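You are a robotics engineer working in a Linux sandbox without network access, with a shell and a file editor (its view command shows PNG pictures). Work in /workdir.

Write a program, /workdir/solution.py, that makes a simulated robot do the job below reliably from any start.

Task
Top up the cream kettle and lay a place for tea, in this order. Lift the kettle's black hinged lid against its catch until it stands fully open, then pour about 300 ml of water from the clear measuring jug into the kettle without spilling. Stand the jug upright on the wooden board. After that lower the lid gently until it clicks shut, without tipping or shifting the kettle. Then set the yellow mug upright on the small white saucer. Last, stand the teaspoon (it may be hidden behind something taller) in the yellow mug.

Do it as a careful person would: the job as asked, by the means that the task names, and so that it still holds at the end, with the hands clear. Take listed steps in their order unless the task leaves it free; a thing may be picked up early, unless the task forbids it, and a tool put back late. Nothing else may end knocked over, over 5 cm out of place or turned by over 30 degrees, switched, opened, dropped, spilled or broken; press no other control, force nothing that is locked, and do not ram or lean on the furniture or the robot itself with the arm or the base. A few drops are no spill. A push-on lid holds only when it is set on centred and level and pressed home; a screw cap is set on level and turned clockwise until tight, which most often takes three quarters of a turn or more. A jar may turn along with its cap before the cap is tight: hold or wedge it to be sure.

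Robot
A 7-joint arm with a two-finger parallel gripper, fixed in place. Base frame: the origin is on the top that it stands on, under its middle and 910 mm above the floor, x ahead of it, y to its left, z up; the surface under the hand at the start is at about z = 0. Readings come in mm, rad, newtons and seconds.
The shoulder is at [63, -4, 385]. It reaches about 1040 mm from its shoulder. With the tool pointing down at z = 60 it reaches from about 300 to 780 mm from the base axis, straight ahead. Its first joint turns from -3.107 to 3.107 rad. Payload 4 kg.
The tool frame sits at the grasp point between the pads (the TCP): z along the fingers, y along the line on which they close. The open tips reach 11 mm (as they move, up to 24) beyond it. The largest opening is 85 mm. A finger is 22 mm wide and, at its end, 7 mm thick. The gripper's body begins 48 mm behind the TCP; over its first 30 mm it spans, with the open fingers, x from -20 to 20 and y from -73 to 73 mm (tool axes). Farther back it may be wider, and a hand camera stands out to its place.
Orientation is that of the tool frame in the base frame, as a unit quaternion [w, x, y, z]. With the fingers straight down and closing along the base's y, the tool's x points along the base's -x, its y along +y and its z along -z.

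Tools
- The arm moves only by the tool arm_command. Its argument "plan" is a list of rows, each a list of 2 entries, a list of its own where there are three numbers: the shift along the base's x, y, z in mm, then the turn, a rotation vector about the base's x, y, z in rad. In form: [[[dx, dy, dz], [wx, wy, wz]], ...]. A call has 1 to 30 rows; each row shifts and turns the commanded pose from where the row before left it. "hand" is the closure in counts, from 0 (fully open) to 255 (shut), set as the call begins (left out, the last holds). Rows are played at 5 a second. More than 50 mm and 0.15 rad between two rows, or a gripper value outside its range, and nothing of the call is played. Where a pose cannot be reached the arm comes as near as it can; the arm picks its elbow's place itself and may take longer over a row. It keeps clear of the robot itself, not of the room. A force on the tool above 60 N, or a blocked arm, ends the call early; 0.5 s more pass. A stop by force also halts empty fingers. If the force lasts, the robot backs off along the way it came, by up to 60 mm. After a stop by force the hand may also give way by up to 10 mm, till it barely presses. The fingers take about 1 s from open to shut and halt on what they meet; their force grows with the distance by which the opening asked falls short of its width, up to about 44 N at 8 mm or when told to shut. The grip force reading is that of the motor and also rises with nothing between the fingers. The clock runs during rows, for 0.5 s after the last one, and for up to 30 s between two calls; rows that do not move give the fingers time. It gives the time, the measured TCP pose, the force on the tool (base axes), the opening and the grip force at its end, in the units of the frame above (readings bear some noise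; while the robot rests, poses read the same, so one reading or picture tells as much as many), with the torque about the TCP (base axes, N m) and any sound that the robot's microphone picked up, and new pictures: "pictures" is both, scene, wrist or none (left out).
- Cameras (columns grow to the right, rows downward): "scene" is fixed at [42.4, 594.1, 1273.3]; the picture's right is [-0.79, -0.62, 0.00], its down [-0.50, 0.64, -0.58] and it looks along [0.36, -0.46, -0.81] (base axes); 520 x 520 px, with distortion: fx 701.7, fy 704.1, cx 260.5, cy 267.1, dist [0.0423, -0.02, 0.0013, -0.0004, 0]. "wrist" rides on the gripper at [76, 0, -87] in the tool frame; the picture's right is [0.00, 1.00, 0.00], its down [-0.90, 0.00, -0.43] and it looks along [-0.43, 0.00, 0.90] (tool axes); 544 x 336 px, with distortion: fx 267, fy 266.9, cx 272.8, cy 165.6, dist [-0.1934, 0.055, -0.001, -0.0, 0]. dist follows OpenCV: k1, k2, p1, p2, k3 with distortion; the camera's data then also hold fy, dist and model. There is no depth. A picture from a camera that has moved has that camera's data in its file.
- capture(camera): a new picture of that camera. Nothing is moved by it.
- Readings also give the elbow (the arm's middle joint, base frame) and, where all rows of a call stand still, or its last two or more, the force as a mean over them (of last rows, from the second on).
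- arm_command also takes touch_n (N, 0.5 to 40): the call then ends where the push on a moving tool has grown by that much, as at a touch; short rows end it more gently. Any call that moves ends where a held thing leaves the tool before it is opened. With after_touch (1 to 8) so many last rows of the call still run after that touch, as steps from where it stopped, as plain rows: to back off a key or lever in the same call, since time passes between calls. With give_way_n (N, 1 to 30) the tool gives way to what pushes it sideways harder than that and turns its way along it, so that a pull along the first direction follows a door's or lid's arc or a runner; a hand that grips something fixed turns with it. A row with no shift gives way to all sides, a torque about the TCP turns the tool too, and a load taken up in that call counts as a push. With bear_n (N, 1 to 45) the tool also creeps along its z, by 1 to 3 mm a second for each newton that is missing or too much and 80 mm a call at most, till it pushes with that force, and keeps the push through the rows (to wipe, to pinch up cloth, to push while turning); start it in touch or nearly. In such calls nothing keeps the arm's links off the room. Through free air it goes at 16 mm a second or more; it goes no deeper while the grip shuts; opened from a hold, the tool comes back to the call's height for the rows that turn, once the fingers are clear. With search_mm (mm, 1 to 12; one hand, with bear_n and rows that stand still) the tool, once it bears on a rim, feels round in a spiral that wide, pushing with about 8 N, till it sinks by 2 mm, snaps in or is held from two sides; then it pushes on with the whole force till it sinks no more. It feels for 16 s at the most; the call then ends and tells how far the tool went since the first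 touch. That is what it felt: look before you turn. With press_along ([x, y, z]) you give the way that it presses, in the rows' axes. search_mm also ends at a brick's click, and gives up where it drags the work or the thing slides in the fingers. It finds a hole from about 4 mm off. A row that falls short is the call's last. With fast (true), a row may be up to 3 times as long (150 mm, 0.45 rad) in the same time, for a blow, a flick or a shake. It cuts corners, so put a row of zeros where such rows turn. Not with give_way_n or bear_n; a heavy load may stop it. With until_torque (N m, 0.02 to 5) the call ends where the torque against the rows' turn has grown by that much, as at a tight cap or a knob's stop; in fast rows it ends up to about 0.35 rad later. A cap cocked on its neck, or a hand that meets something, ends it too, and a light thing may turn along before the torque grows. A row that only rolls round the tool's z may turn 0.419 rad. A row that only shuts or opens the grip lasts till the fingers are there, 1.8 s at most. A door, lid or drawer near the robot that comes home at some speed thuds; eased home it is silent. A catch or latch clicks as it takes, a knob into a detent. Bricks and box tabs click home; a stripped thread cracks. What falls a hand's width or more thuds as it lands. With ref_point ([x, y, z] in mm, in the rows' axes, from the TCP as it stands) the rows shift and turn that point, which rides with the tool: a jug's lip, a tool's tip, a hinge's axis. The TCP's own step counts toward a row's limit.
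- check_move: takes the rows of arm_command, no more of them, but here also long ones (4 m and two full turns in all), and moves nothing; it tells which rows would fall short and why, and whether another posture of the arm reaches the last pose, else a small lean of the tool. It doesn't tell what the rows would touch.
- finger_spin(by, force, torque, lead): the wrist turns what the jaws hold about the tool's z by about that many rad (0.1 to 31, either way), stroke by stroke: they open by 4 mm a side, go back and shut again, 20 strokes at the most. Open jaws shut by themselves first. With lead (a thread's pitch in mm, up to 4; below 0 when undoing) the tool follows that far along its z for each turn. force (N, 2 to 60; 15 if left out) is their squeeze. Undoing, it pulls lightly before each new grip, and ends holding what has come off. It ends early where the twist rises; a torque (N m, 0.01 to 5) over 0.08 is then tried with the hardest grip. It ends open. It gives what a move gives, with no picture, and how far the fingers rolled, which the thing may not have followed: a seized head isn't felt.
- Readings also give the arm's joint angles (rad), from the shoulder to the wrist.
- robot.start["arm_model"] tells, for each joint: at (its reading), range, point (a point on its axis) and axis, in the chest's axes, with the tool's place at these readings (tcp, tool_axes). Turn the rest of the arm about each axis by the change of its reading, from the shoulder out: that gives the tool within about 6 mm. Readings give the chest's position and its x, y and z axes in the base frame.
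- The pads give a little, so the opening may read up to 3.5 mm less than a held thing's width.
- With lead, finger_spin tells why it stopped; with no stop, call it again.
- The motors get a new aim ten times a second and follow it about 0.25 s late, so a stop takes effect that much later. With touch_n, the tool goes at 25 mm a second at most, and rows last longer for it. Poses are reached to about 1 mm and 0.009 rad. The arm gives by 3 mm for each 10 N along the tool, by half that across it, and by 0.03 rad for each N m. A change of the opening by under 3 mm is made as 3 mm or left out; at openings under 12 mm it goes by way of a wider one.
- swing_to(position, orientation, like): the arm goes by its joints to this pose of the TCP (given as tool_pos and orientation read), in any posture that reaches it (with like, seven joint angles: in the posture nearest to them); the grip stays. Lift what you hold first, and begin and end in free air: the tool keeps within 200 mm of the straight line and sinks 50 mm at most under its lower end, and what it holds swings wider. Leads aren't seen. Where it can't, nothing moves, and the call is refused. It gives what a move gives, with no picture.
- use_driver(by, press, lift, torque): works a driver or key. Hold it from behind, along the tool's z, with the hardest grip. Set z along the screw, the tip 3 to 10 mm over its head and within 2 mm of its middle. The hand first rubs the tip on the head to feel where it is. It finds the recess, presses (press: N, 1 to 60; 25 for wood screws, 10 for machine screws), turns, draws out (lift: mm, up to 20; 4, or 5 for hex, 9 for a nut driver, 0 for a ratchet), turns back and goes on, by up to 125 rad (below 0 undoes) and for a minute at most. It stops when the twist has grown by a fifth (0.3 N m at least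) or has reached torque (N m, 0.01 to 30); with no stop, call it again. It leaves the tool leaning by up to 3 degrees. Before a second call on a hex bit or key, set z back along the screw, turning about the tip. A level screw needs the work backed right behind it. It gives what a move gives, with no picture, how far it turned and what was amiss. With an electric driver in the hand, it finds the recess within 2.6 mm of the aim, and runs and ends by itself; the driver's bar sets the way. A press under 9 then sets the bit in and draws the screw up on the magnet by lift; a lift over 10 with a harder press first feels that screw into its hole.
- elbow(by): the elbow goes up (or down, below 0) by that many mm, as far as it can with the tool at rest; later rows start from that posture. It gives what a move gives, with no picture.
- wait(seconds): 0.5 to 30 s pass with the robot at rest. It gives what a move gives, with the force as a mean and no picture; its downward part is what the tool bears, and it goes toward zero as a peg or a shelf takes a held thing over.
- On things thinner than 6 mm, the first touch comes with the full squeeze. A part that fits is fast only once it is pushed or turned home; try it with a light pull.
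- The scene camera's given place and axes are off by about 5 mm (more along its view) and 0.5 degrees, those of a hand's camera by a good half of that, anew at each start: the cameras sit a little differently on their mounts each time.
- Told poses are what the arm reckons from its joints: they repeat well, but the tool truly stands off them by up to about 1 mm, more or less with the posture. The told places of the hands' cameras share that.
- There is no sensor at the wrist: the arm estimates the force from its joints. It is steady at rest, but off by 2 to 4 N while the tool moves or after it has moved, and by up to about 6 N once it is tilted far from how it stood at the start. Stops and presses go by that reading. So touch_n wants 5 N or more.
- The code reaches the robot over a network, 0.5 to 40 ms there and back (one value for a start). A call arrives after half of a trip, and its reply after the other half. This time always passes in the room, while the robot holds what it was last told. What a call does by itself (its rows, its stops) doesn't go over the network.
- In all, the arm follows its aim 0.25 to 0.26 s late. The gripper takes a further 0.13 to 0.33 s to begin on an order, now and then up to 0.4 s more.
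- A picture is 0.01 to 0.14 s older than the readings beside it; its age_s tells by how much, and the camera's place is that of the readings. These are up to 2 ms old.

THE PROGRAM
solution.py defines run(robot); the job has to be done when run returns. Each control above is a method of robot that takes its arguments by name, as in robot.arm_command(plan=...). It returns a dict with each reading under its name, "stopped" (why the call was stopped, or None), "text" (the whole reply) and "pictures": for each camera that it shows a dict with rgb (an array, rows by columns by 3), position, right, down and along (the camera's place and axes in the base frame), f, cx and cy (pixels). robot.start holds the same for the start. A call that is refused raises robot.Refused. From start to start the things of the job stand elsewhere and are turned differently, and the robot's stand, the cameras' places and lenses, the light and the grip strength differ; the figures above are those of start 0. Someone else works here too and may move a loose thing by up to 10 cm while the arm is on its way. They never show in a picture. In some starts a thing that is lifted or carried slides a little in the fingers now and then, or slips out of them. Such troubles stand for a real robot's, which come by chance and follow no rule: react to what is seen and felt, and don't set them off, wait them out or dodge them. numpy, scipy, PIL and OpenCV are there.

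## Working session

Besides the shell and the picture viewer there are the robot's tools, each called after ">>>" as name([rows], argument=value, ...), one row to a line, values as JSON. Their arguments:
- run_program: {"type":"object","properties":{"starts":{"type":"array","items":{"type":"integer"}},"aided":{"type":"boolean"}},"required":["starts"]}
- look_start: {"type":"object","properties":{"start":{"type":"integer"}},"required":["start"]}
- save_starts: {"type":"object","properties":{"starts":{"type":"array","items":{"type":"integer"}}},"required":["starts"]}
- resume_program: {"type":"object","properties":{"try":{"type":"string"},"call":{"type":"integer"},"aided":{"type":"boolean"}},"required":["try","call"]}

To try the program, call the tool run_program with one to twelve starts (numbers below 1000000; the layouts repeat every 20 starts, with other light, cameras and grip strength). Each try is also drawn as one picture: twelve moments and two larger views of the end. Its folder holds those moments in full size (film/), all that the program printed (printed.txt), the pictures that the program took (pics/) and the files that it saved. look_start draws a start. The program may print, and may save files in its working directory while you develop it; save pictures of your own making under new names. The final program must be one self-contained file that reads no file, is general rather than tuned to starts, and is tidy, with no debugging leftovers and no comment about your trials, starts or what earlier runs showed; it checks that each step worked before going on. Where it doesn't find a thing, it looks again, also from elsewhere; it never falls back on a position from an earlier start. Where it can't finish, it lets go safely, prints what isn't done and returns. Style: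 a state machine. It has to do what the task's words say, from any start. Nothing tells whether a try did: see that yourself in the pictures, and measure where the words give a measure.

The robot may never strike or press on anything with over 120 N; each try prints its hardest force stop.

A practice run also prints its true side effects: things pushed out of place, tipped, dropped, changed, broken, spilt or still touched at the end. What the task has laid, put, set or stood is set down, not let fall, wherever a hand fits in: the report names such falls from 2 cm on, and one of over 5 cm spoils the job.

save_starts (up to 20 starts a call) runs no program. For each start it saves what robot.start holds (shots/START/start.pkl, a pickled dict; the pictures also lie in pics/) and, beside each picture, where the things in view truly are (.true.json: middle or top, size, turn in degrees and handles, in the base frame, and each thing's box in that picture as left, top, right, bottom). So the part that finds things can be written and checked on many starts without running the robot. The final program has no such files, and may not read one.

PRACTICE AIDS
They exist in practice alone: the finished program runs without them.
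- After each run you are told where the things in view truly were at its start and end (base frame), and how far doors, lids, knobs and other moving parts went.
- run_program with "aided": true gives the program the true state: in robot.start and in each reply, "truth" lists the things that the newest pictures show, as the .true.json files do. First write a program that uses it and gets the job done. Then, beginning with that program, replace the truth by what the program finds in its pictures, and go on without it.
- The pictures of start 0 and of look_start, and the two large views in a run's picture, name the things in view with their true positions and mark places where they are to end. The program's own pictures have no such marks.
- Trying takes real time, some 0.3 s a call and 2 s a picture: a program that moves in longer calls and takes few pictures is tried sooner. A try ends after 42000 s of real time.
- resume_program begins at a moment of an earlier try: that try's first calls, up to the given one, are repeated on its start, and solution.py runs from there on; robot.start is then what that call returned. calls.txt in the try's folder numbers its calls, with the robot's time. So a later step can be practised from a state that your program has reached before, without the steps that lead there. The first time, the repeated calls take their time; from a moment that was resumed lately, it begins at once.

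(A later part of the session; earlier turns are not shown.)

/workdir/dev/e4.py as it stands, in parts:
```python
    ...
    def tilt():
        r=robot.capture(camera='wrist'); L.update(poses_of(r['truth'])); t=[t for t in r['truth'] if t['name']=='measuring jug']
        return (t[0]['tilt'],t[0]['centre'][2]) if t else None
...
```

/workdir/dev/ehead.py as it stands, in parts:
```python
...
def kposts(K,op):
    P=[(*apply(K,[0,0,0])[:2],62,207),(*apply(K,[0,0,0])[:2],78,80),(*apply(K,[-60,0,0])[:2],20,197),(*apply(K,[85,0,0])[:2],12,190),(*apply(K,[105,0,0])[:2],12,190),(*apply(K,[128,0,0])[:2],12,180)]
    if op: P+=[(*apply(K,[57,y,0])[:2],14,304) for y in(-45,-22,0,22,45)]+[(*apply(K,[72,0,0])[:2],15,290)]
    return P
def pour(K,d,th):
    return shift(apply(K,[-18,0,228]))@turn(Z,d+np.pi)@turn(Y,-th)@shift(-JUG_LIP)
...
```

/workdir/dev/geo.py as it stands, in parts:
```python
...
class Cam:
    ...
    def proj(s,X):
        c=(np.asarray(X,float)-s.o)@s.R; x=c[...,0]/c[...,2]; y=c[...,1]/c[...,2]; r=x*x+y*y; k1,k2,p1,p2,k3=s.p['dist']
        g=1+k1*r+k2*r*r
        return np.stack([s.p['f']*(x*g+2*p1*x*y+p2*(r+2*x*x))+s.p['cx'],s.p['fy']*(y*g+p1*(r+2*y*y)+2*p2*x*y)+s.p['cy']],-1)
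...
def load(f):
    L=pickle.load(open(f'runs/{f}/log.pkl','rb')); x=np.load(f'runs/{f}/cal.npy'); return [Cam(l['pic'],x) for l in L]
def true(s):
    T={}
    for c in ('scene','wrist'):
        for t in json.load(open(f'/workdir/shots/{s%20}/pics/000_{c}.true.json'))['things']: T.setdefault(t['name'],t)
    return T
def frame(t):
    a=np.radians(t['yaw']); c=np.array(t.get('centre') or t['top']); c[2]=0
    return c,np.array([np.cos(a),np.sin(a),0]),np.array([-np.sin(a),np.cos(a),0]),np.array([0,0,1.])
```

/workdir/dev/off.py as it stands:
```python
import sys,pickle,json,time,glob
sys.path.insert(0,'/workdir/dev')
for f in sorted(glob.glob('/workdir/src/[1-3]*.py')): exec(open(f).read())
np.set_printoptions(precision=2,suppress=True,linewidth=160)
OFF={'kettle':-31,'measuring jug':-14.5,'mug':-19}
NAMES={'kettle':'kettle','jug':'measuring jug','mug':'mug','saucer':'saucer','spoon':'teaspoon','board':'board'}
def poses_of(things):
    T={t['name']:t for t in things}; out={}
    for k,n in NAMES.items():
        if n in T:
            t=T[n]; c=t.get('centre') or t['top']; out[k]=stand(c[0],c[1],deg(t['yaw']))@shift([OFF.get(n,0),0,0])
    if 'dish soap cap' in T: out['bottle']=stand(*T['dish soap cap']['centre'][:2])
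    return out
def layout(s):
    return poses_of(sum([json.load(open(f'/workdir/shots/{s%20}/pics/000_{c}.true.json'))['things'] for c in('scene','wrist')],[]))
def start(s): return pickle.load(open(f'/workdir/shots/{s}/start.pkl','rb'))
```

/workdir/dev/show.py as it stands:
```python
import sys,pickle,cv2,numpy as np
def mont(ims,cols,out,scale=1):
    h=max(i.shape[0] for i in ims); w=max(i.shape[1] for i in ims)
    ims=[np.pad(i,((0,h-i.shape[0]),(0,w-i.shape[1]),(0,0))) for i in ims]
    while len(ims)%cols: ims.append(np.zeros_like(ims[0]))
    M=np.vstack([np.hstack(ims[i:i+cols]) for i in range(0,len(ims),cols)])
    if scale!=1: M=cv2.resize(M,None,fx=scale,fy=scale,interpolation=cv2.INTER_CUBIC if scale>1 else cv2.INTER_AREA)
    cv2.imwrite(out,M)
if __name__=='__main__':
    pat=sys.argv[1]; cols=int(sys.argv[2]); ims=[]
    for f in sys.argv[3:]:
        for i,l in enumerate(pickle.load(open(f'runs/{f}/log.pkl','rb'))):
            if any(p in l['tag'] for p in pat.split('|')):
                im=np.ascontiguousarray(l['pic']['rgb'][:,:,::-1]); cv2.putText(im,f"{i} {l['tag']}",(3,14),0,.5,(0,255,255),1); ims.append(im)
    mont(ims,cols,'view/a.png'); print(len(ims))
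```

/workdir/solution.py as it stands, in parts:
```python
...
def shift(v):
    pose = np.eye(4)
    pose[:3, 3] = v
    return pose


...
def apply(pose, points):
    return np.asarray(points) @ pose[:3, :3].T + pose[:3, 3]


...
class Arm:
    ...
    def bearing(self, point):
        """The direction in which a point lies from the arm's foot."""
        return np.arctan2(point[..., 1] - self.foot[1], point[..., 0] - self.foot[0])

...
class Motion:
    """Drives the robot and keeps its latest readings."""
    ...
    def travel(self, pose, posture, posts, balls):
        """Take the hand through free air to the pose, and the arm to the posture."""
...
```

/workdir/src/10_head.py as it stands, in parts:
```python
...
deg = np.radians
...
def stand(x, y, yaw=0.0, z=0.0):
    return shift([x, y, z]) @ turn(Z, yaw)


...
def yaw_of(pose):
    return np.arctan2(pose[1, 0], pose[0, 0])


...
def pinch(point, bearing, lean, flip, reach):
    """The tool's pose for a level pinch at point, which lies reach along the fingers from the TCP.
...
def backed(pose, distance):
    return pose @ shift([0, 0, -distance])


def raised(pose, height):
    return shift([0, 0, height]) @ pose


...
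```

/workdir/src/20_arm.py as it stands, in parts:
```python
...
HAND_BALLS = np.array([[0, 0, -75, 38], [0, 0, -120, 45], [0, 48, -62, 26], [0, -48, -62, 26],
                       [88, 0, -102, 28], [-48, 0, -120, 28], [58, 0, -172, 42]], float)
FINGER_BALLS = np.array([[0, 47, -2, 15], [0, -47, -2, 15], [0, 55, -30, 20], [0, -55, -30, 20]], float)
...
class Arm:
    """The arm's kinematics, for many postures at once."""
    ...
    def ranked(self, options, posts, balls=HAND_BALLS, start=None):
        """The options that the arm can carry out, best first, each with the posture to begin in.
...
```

View /workdir/view/a.png

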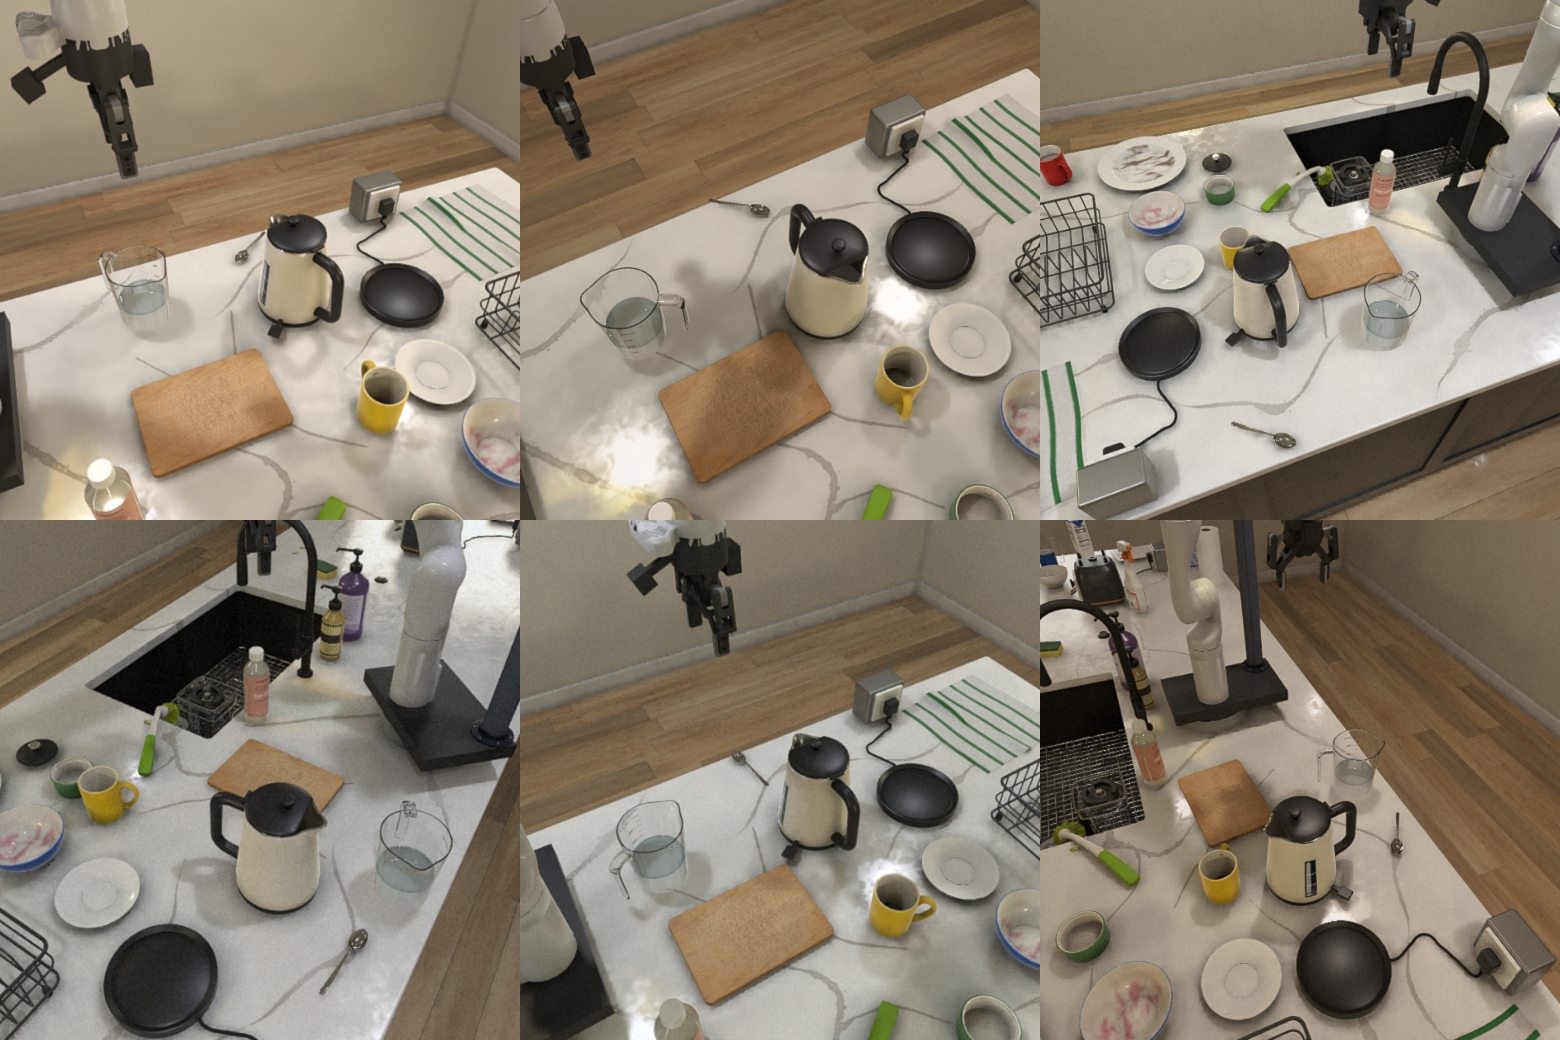

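```bash
cd /workdir && python3 - <<'E'
import sys; sys.path.insert(0,'dev')
from show import *
ims=[]
for f in ('006_start7','007_start7'):
    for i,l in enumerate(pickle.load(open(f'runs/{f}/log.pkl','rb'))):
        print(f,i,l['tag'])
        if (f=='007_start7' and i in(0,12)) or (f=='006_start7' and ('85' in l['tag'] or '128' in l['tag'])):
            im=np.ascontiguousarray(l['pic']['rgb'][:,:,::-1]); cv2.putText(im,f"{i} {l['tag']}",(3,14),0,.5,(0,255,255),1); ims.append(im)
mont(ims,2,'view/a.png',1.4)
E
```

```text
006_start7 0 deep top
006_start7 1 deep top after
006_start7 2 back45 z80
006_start7 3 back45 z80 after
006_start7 4 corner45
006_start7 5 corner45 after
006_start7 6 side45
006_start7 7 side45 after
006_start7 8 side65
006_start7 9 side65 after
006_start7 10 rim25
006_start7 11 rim25 after
007_start7 0 [95, 0, 90] 0
007_start7 1 [95, 0, 87] 0
007_start7 2 [95, 0, 94] 0
007_start7 3 [95, 0, 98] 0
007_start7 4 [95, 0, 102] 0
007_start7 5 [90, 0, 90] 0
007_start7 6 [100, 0, 90] 0
007_start7 7 [95, 0, 90] -10
007_start7 8 [95, 0, 90] -5
007_start7 9 [95, 0, 90] 5
007_start7 10 [95, 0, 90] 10
007_start7 11 [95, 0, 90] 20
007_start7 12 [95, 0, 80] 45
```

View /workdir/view/a.png

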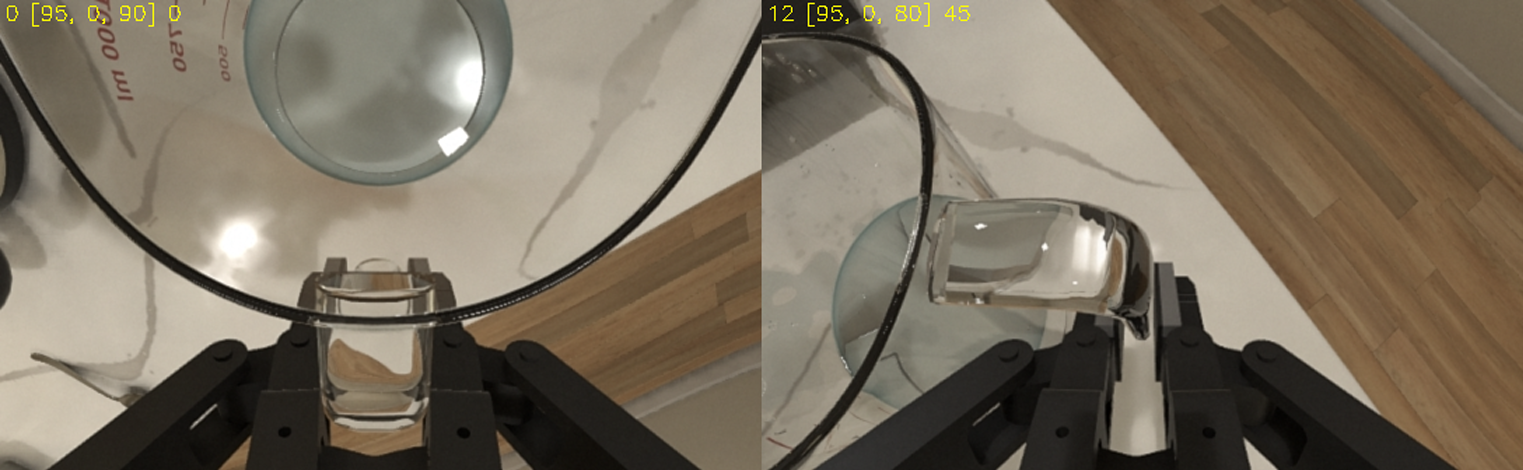

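```bash
cd /workdir && cat > dev/t.py <<'E'
exec(open('/workdir/dev/off.py').read())
exec(open('/workdir/dev/ehead.py').read().split('LOG=')[0].split("def kposts")[1].join(["def kposts",""]))
ALL=np.r_[HAND_BALLS,FINGER_BALLS]
for s in range(20):
    L=layout(s); arm=Arm(start(s)); K,J,B=L['kettle'],L['jug'],L['board']
    posts=kposts(K,1)+[(*L['mug'][:2,3],45,95)]+([(*L['bottle'][:2,3],35,195)] if 'bottle' in L else [])
    print(s,'K',np.degrees(yaw_of(K)).round(),'J',np.degrees(yaw_of(J)).round())
    for side in(-90,90):
      for l in(45,60,75):
        g=pinch([95,0,80],deg(side),deg(l),0,8)
        pk=arm.ranked([dict(path=[J@backed(g,70),J@g,raised(J@g,60),raised(J@g,120)])],posts)
        po=arm.ranked([dict(k=d,path=[raised(pour(K,yaw_of(K)+deg(d),deg(t)),h)@g for t,h in((10,130),(30,70),(50,10),(65,0),(75,0),(85,0))]) for d in range(-75,76,15)],posts)
        pl=arm.ranked([dict(k=y,path=[(b:=stand(*B[:2,3],deg(y),14))@backed(g,70),b@g,raised(b@g,60),raised(b@g,120)]) for y in range(-180,180,15)],posts)
        if pk or (l==45): print('   ',side,l,'pick %.1f'%(pk[0]['score'] if pk else -9),'pour',[(o['k'],round(float(o['score']),1)) for o in po[:2]],len(po),'place',len(pl))
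E
python3 dev/t.py
```

```text
0 K 90.0 J 56.0
    -90 45 pick -9.0 pour [(-15, 3.7), (-15, 3.7)] 11 place 8
    90 45 pick -9.0 pour [] 0 place 6
1 K -75.0 J 126.0
    -90 45 pick -9.0 pour [] 0 place 13
    90 45 pick -9.0 pour [(30, 4.0), (15, 4.0)] 12 place 10
2 K -92.0 J 179.0
    -90 45 pick 3.3 pour [] 0 place 13
    -90 60 pick 3.1 pour [] 0 place 8
    90 45 pick 3.2 pour [(30, 4.0), (30, 4.0)] 12 place 10
3 K -89.0 J -97.0
    -90 45 pick -9.0 pour [] 0 place 10
    90 45 pick -9.0 pour [(30, 4.0), (15, 4.0)] 12 place 10
4 K 90.0 J 167.0
    -90 45 pick 3.1 pour [(-30, 4.0), (-30, 4.0)] 11 place 11
    -90 60 pick 2.7 pour [(-15, 3.4), (0, 3.3)] 10 place 6
    90 45 pick -9.0 pour [] 0 place 10
    90 75 pick 2.5 pour [] 0 place 4
5 K 90.0 J -28.0
    -90 45 pick 3.2 pour [(-30, 4.0), (-15, 4.0)] 13 place 13
    -90 60 pick 3.3 pour [(0, 4.0), (15, 4.0)] 10 place 10
    -90 75 pick 3.2 pour [(15, 4.0), (0, 3.7)] 11 place 9
    90 45 pick 3.5 pour [] 0 place 11
    90 60 pick 2.7 pour [] 0 place 8
6 K 102.0 J -135.0
    -90 45 pick -9.0 pour [(-30, 4.0), (-30, 4.0)] 12 place 8
    90 45 pick 2.9 pour [] 0 place 8
    90 60 pick 2.7 pour [] 0 place 5
    90 75 pick 2.5 pour [] 0 place 3
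7 K 90.0 J 58.0
    -90 45 pick -9.0 pour [(-15, 3.8), (-15, 3.7)] 13 place 9
    90 45 pick 2.4 pour [] 0 place 5
8 K -94.0 J 106.0
    -90 45 pick -9.0 pour [] 0 place 14
    90 45 pick -9.0 pour [(30, 4.0), (30, 4.0)] 13 place 12
9 K 90.0 J -151.0
    -90 45 pick -9.0 pour [(-30, 4.0), (-30, 4.0)] 11 place 11
    90 45 pick 2.9 pour [] 0 place 9
    90 60 pick 2.6 pour [] 0 place 5
    90 75 pick 2.4 pour [] 0 place 5
10 K 90.0 J 40.0
    -90 45 pick -9.0 pour [(-30, 4.0), (-30, 4.0)] 11 place 8
    90 45 pick 4.1 pour [] 0 place 5
    90 60 pick 3.5 pour [] 0 place 2
    90 75 pick 3.1 pour [] 0 place 4
11 K -37.0 J -108.0
    -90 45 pick 3.1 pour [] 0 place 11
    -90 60 pick 2.6 pour [] 0 place 6
    -90 75 pick 2.3 pour [] 0 place 5
    90 45 pick -9.0 pour [(0, 3.9), (0, 3.8)] 9 place 7
12 K -89.0 J -14.0
    -90 45 pick 3.9 pour [] 0 place 12
    -90 60 pick 2.7 pour [] 0 place 10
    90 45 pick 4.1 pour [(30, 4.0), (30, 4.0)] 11 place 10
    90 60 pick 2.7 pour [(0, 3.6), (45, 3.5)] 10 place 6
13 K 97.0 J -72.0
    -90 45 pick -9.0 pour [(-30, 4.0), (-15, 4.0)] 13 place 8
    90 45 pick -9.0 pour [] 0 place 7
14 K -77.0 J 4.0
    -90 45 pick 4.1 pour [] 0 place 11
    -90 60 pick 3.5 pour [] 0 place 8
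    -90 75 pick 2.9 pour [] 0 place 6
    90 45 pick 4.1 pour [(30, 4.0), (15, 4.0)] 14 place 11
    90 60 pick 2.5 pour [(0, 4.0), (-15, 4.0)] 10 place 6
15 K -90.0 J -153.0
    -90 45 pick -9.0 pour [] 0 place 12
    90 45 pick -9.0 pour [(30, 4.0), (30, 4.0)] 12 place 8
16 K 95.0 J -49.0
    -90 45 pick 2.4 pour [(-30, 4.0), (-30, 4.0)] 11 place 10
    -90 75 pick 2.4 pour [(15, 3.8), (-60, 3.6)] 10 place 7
    90 45 pick -9.0 pour [] 0 place 10
17 K -81.0 J -64.0
    -90 45 pick -9.0 pour [] 0 place 12
    90 45 pick -9.0 pour [(30, 4.0), (15, 4.0)] 12 place 10
18 K 96.0 J -105.0
    -90 45 pick 2.4 pour [(-30, 4.0), (-30, 4.0)] 13 place 11
    -90 60 pick 2.4 pour [(0, 3.9), (-15, 3.9)] 11 place 8
    -90 75 pick 2.7 pour [(15, 3.9), (-60, 3.6)] 9 place 8
    90 45 pick -9.0 pour [] 0 place 10
19 K -92.0 J 21.0
    -90 45 pick -9.0 pour [] 0 place 8
    90 45 pick 4.1 pour [(15, 3.6), (30, 3.4)] 9 place 5
    90 60 pick 4.0 pour [(45, 2.4), (60, 2.3)] 5 place 4
    90 75 pick 3.5 pour [(-30, 3.1), (60, 2.4)] 3 place 4
```

```bash
cd /workdir
cat > dev/t.py <<'E'
import sys; sys.path.insert(0,'/workdir/dev')
from geo import *
ims=[]
for run,s in(('003_start0',0),('003_start4',4)):
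    L=pickle.load(open(f'runs/{run}/log.pkl','rb')); C=load(run); c,ex,ey,ez=frame(true(s)['measuring jug']); c=c-14.5*ex
    for l,cam in zip(L,C):
        if 'jug' not in l['tag']: continue
        uv=cam.proj(c+[0,0,75]); x,y=uv.astype(int); im=cam.im[max(0,y-110):y+110,max(0,x-110):x+110]; im=cv2.resize(im,None,fx=1.75,fy=1.75,interpolation=cv2.INTER_CUBIC)
        cv2.putText(im,l['tag'][10:],(3,14),0,.5,(0,255,255),1); ims.append(im); print(run,l['tag'],((cam.o-c)@np.c_[ex,ey,ez]).round())
mont(ims[:12],4,'view/a.png')
E
python3 dev/t.py; grep -i -h "spil" runs/005*/*.txt | head
```

```text
003_start0 measuring jug 30 0 [237.  -2. 220.]
003_start0 measuring jug 30 45 [171. 155. 220.]
003_start0 measuring jug 30 90 [ 14. 223. 217.]
003_start0 measuring jug 30 225 [-143. -160.  217.]
003_start0 measuring jug 60 0 [142.  -1. 313.]
003_start0 measuring jug 60 90 [ 14. 130. 312.]
003_start0 measuring jug 60 270 [  13. -127.  314.]
003_start4 measuring jug 90 0 [ 15.  -0. 355.]
003_start4 measuring jug 30 0 [244.  -3. 222.]
003_start4 measuring jug 30 90 [ 12. 228. 224.]
003_start4 measuring jug 30 315 [ 178. -160.  223.]
003_start4 measuring jug 60 0 [147.  -2. 318.]
003_start4 measuring jug 60 90 [ 12. 131. 320.]
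003_start4 measuring jug 60 180 [-116.   -1.  320.]
003_start4 measuring jug 60 270 [  15. -131.  320.]
```

View /workdir/view/a.png

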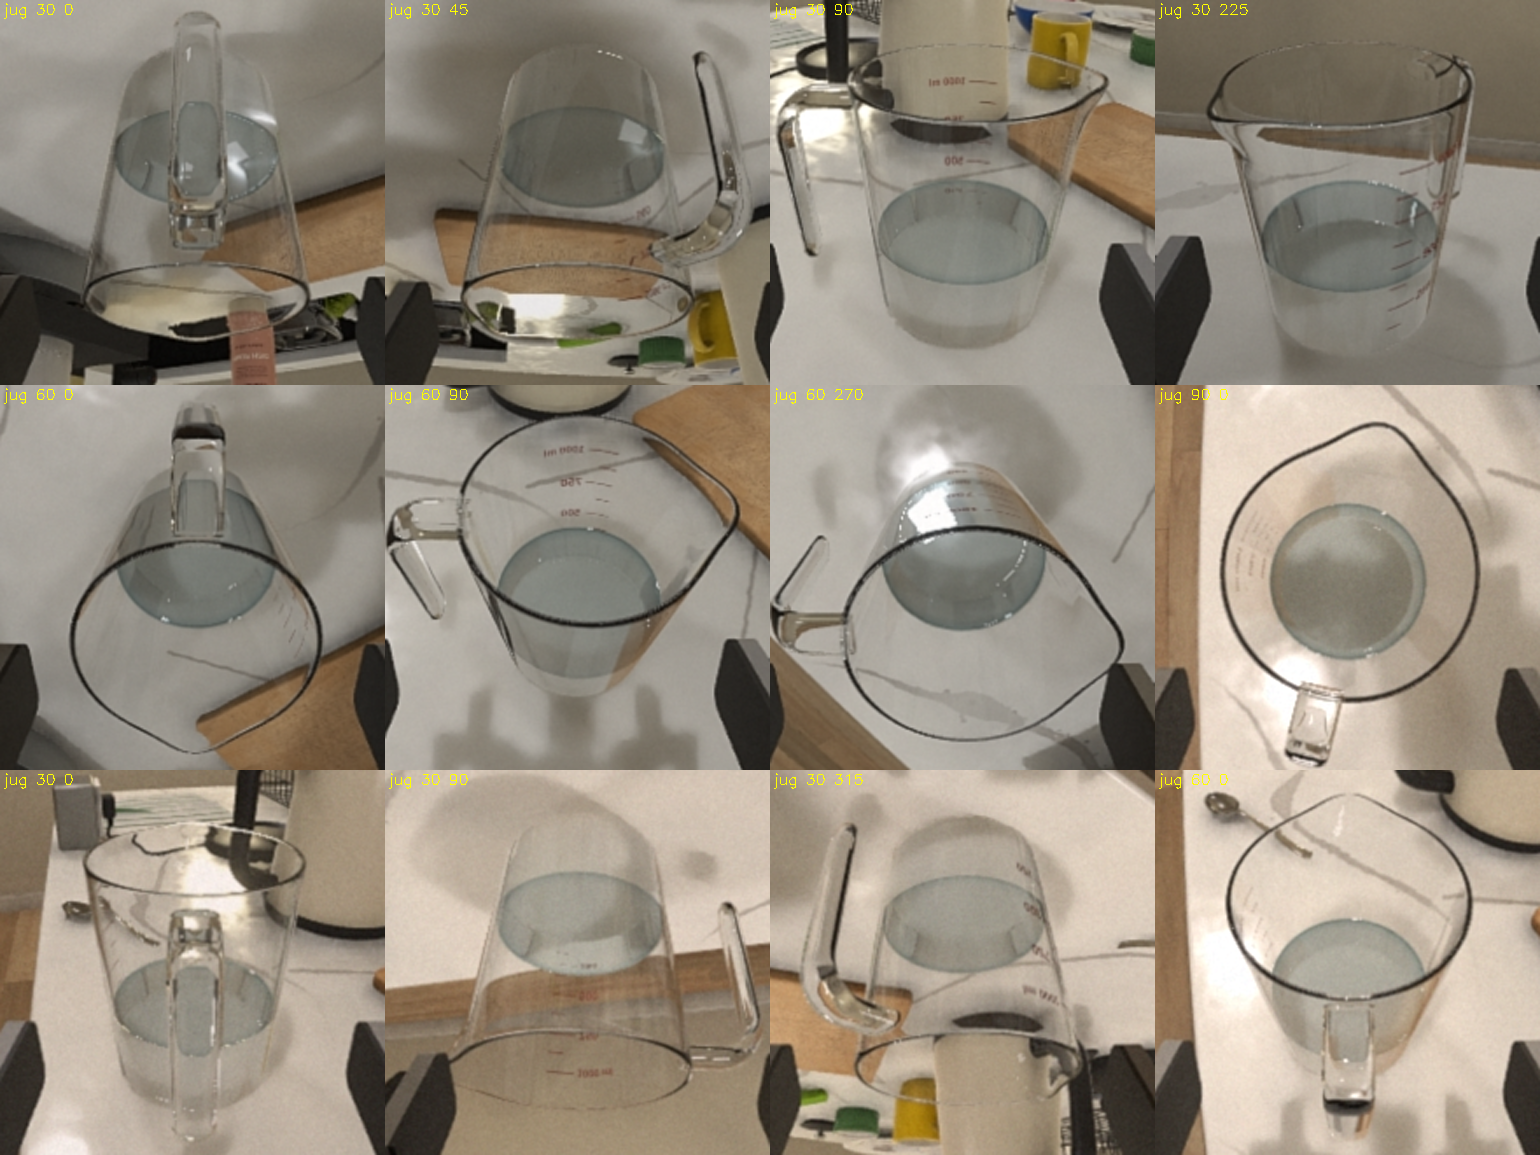

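```bash
cd /workdir && cat > dev/t.py <<'E'
import sys; sys.path.insert(0,'/workdir/dev')
from geo import *
from scipy import ndimage, optimize
ims=[]
for run,s in(('003_start0',0),('003_start4',4)):
    L=pickle.load(open(f'runs/{run}/log.pkl','rb')); C=load(run); c,ex,ey,ez=frame(true(s)['measuring jug']); c=c-14.5*ex
    cams=[(l,cam) for l,cam in zip(L,C) if 'jug' in l['tag']]
    a=np.linspace(0,2*np.pi,90,endpoint=False); ring=np.c_[np.cos(a),np.sin(a),0*a]
    ch=[cv2.GaussianBlur(np.log(cam.im[...,0]+10.)-np.log(cam.im[...,2]+10.),(0,0),.7) for l,cam in cams]
    def sc(x):
        t=0
        for (l,cam),b in zip(cams,ch):
            f=lambda r:ndimage.map_coordinates(b,cam.proj(c+[x[0],x[1],x[2]]+r*ring).T[::-1],order=1)
            t+=np.clip(f(x[3]-1.2)-f(x[3]+1.2),-.05,.2).mean()
        return -t
    best=min(((sc([0,0,z,r]),z,r) for z in range(35,75) for r in range(46,56)))
    x=optimize.minimize(sc,[0,0,best[1],best[2]],method='Powell').x; print(run,x.round(2))
    for l,cam in cams:
        if l['tag'][14:] in('30 90','60 90','30 225'):
            # unrolled wall
            A,Zz=np.meshgrid(np.radians(np.arange(-140,-40,.3)),np.arange(150,0,-.25)); r=48+12*Zz/145-0.5
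            P=c+[x[0],x[1],0]+(r*np.cos(A))[...,None]*ex+(r*np.sin(A))[...,None]*ey+Zz[...,None]*ez
            uv=cam.proj(P).astype(np.float32); im=cv2.remap(cam.im,uv[...,0],uv[...,1],cv2.INTER_CUBIC)
            for z in range(10,150,10): cv2.putText(im,f'-{z}',(0,int((150-z)*4)+4),0,.4,(255,0,0),1)
            red=(np.log(im[...,2]+10.)-np.log(im[...,1]+10.))[:,170:215].mean(1); red-=ndimage.median_filter(red,41)
            pk=[150-i/4 for i in range(600) if red[i]==red[max(0,i-20):i+20].max() and red[i]>.015]; print(l['tag'],pk)
            ims.append(im)
mont(ims[:4],4,'view/a.png')
E
python3 dev/t.py
```

```text
003_start0 [ 0.44 -1.02 52.79 51.09]
measuring jug 30 90 [121.5, 97.25, 81.75, 67.0, 44.5]
measuring jug 30 225 [144.0, 119.5, 93.25, 63.0]
measuring jug 60 90 [146.0, 121.0, 95.5, 67.5]
003_start4 [ 0.39  0.69 51.84 50.95]
measuring jug 30 90 [144.5, 121.0, 96.5, 66.25, 43.25]
measuring jug 60 90 [121.5, 96.0, 67.75]
```

View /workdir/view/a.png

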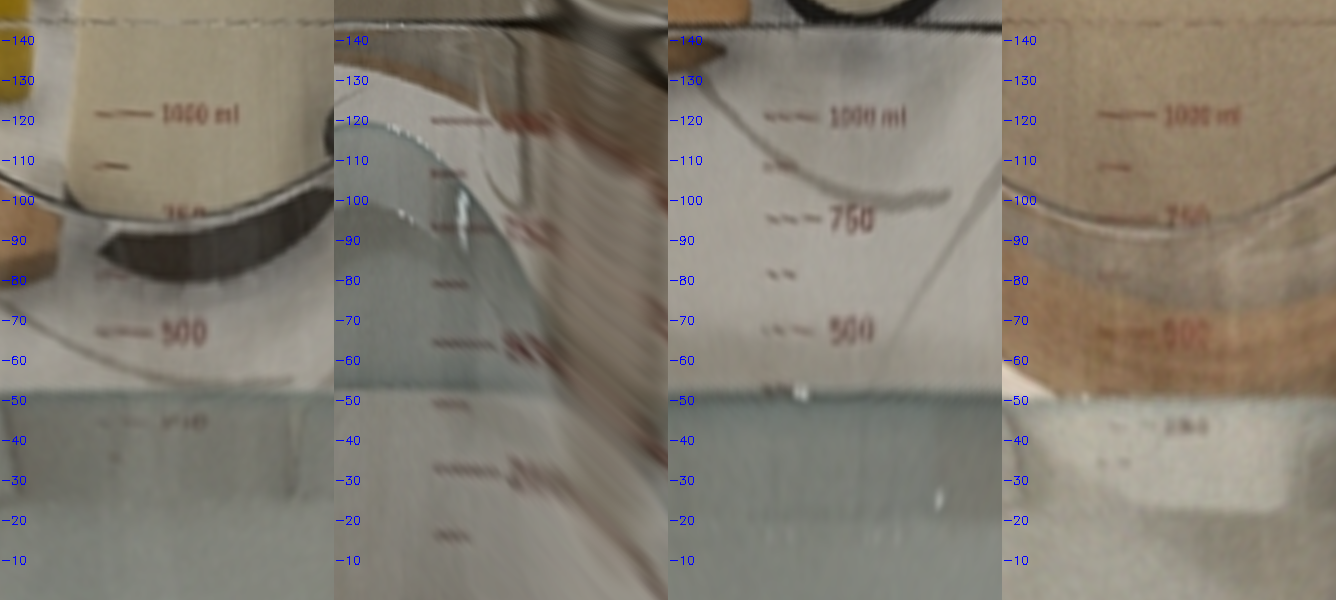

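```bash
cd /workdir
cat > dev/c1.py <<'E'
import pickle
np.set_printoptions(precision=2,suppress=True,linewidth=160)
OFF={'kettle':-31,'measuring jug':-14.5,'mug':-19}
NAMES={'kettle':'kettle','jug':'measuring jug','mug':'mug','saucer':'saucer','spoon':'teaspoon','board':'board'}
def poses_of(things):
    T={t['name']:t for t in things}; out={}
    for k,n in NAMES.items():
        if n in T:
            t=T[n]; c=t.get('centre') or t['top']; out[k]=stand(c[0],c[1],deg(t['yaw']))@shift([OFF.get(n,0),0,0])
    return out
LOG=[]
def run(robot):
    try: main(robot)
    finally: pickle.dump(LOG,open('log.pkl','wb'))
def main(robot):
    m=Motion(robot); arm=m.arm; L=poses_of(robot.start['truth']); ALL=np.r_[HAND_BALLS,FINGER_BALLS]
    def log(tag,r):
        LOG.append(dict(tag=tag,pic=r['pictures']['wrist'],tool=m.pose,width=m.width,truth=r.get('truth'))); L.update(poses_of(r['truth']))
    log('start',robot.start)
    p=robot.start['pictures']['wrist']; cam=shift(p['position']); cam[:3,:3]=np.array([p['right'],p['down'],p['along']]).T
    mount=np.linalg.inv(m.pose)@cam
    def look(tag,target,distance,tilt):
        posts=[(0,0,5000,150)]+([(*L['kettle'][:2,3],70,230)] if 'kettle' in L else [])
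        opts=[]
        for b,t,d in itertools.product((0,30,-30,60,-60),(0,12,-12,24,-24),(1,1.2,1.45)):
            g=pinch(np.zeros(3),arm.bearing(target)+np.pi+deg(b),deg(25.5+tilt+t),0,0)
            g[:3,3]=target-apply(g@mount,[0,0,d*distance])
            opts.append(dict(path=[g],cost=abs(b)/60+abs(t)/10+8*(d-1),k=(b,t,d)))
        o=arm.ranked(opts,posts,ALL)[0]
        m.travel(o['path'][0],o['posture'],posts,ALL); log(tag,robot.capture(camera='wrist'))
        if o['k']!=(0,0,1): print(tag,o['k'])
    for b,r,t in((-25,780,10),(10,780,10),(45,780,10),(35,400,0),(-15,400,0)):
        look('survey',np.array([r*np.cos(deg(b)),r*np.sin(deg(b)),0]),600,t)
    for n,pt,d,t in(('board',[0,0,14],340,0),('jug',[10,0,100],280,15),('spoon',[0,0,5],310,0),('kettle',[30,0,197],260,0),('mug',[10,0,70],260,0),('saucer',[0,0,10],300,0)):
        look(n,apply(L[n],pt),d,t)
    print(m.reading['time_s'])
E
cat src/[1-3]*.py dev/c1.py > solution.py
```

```text
(no output)
```

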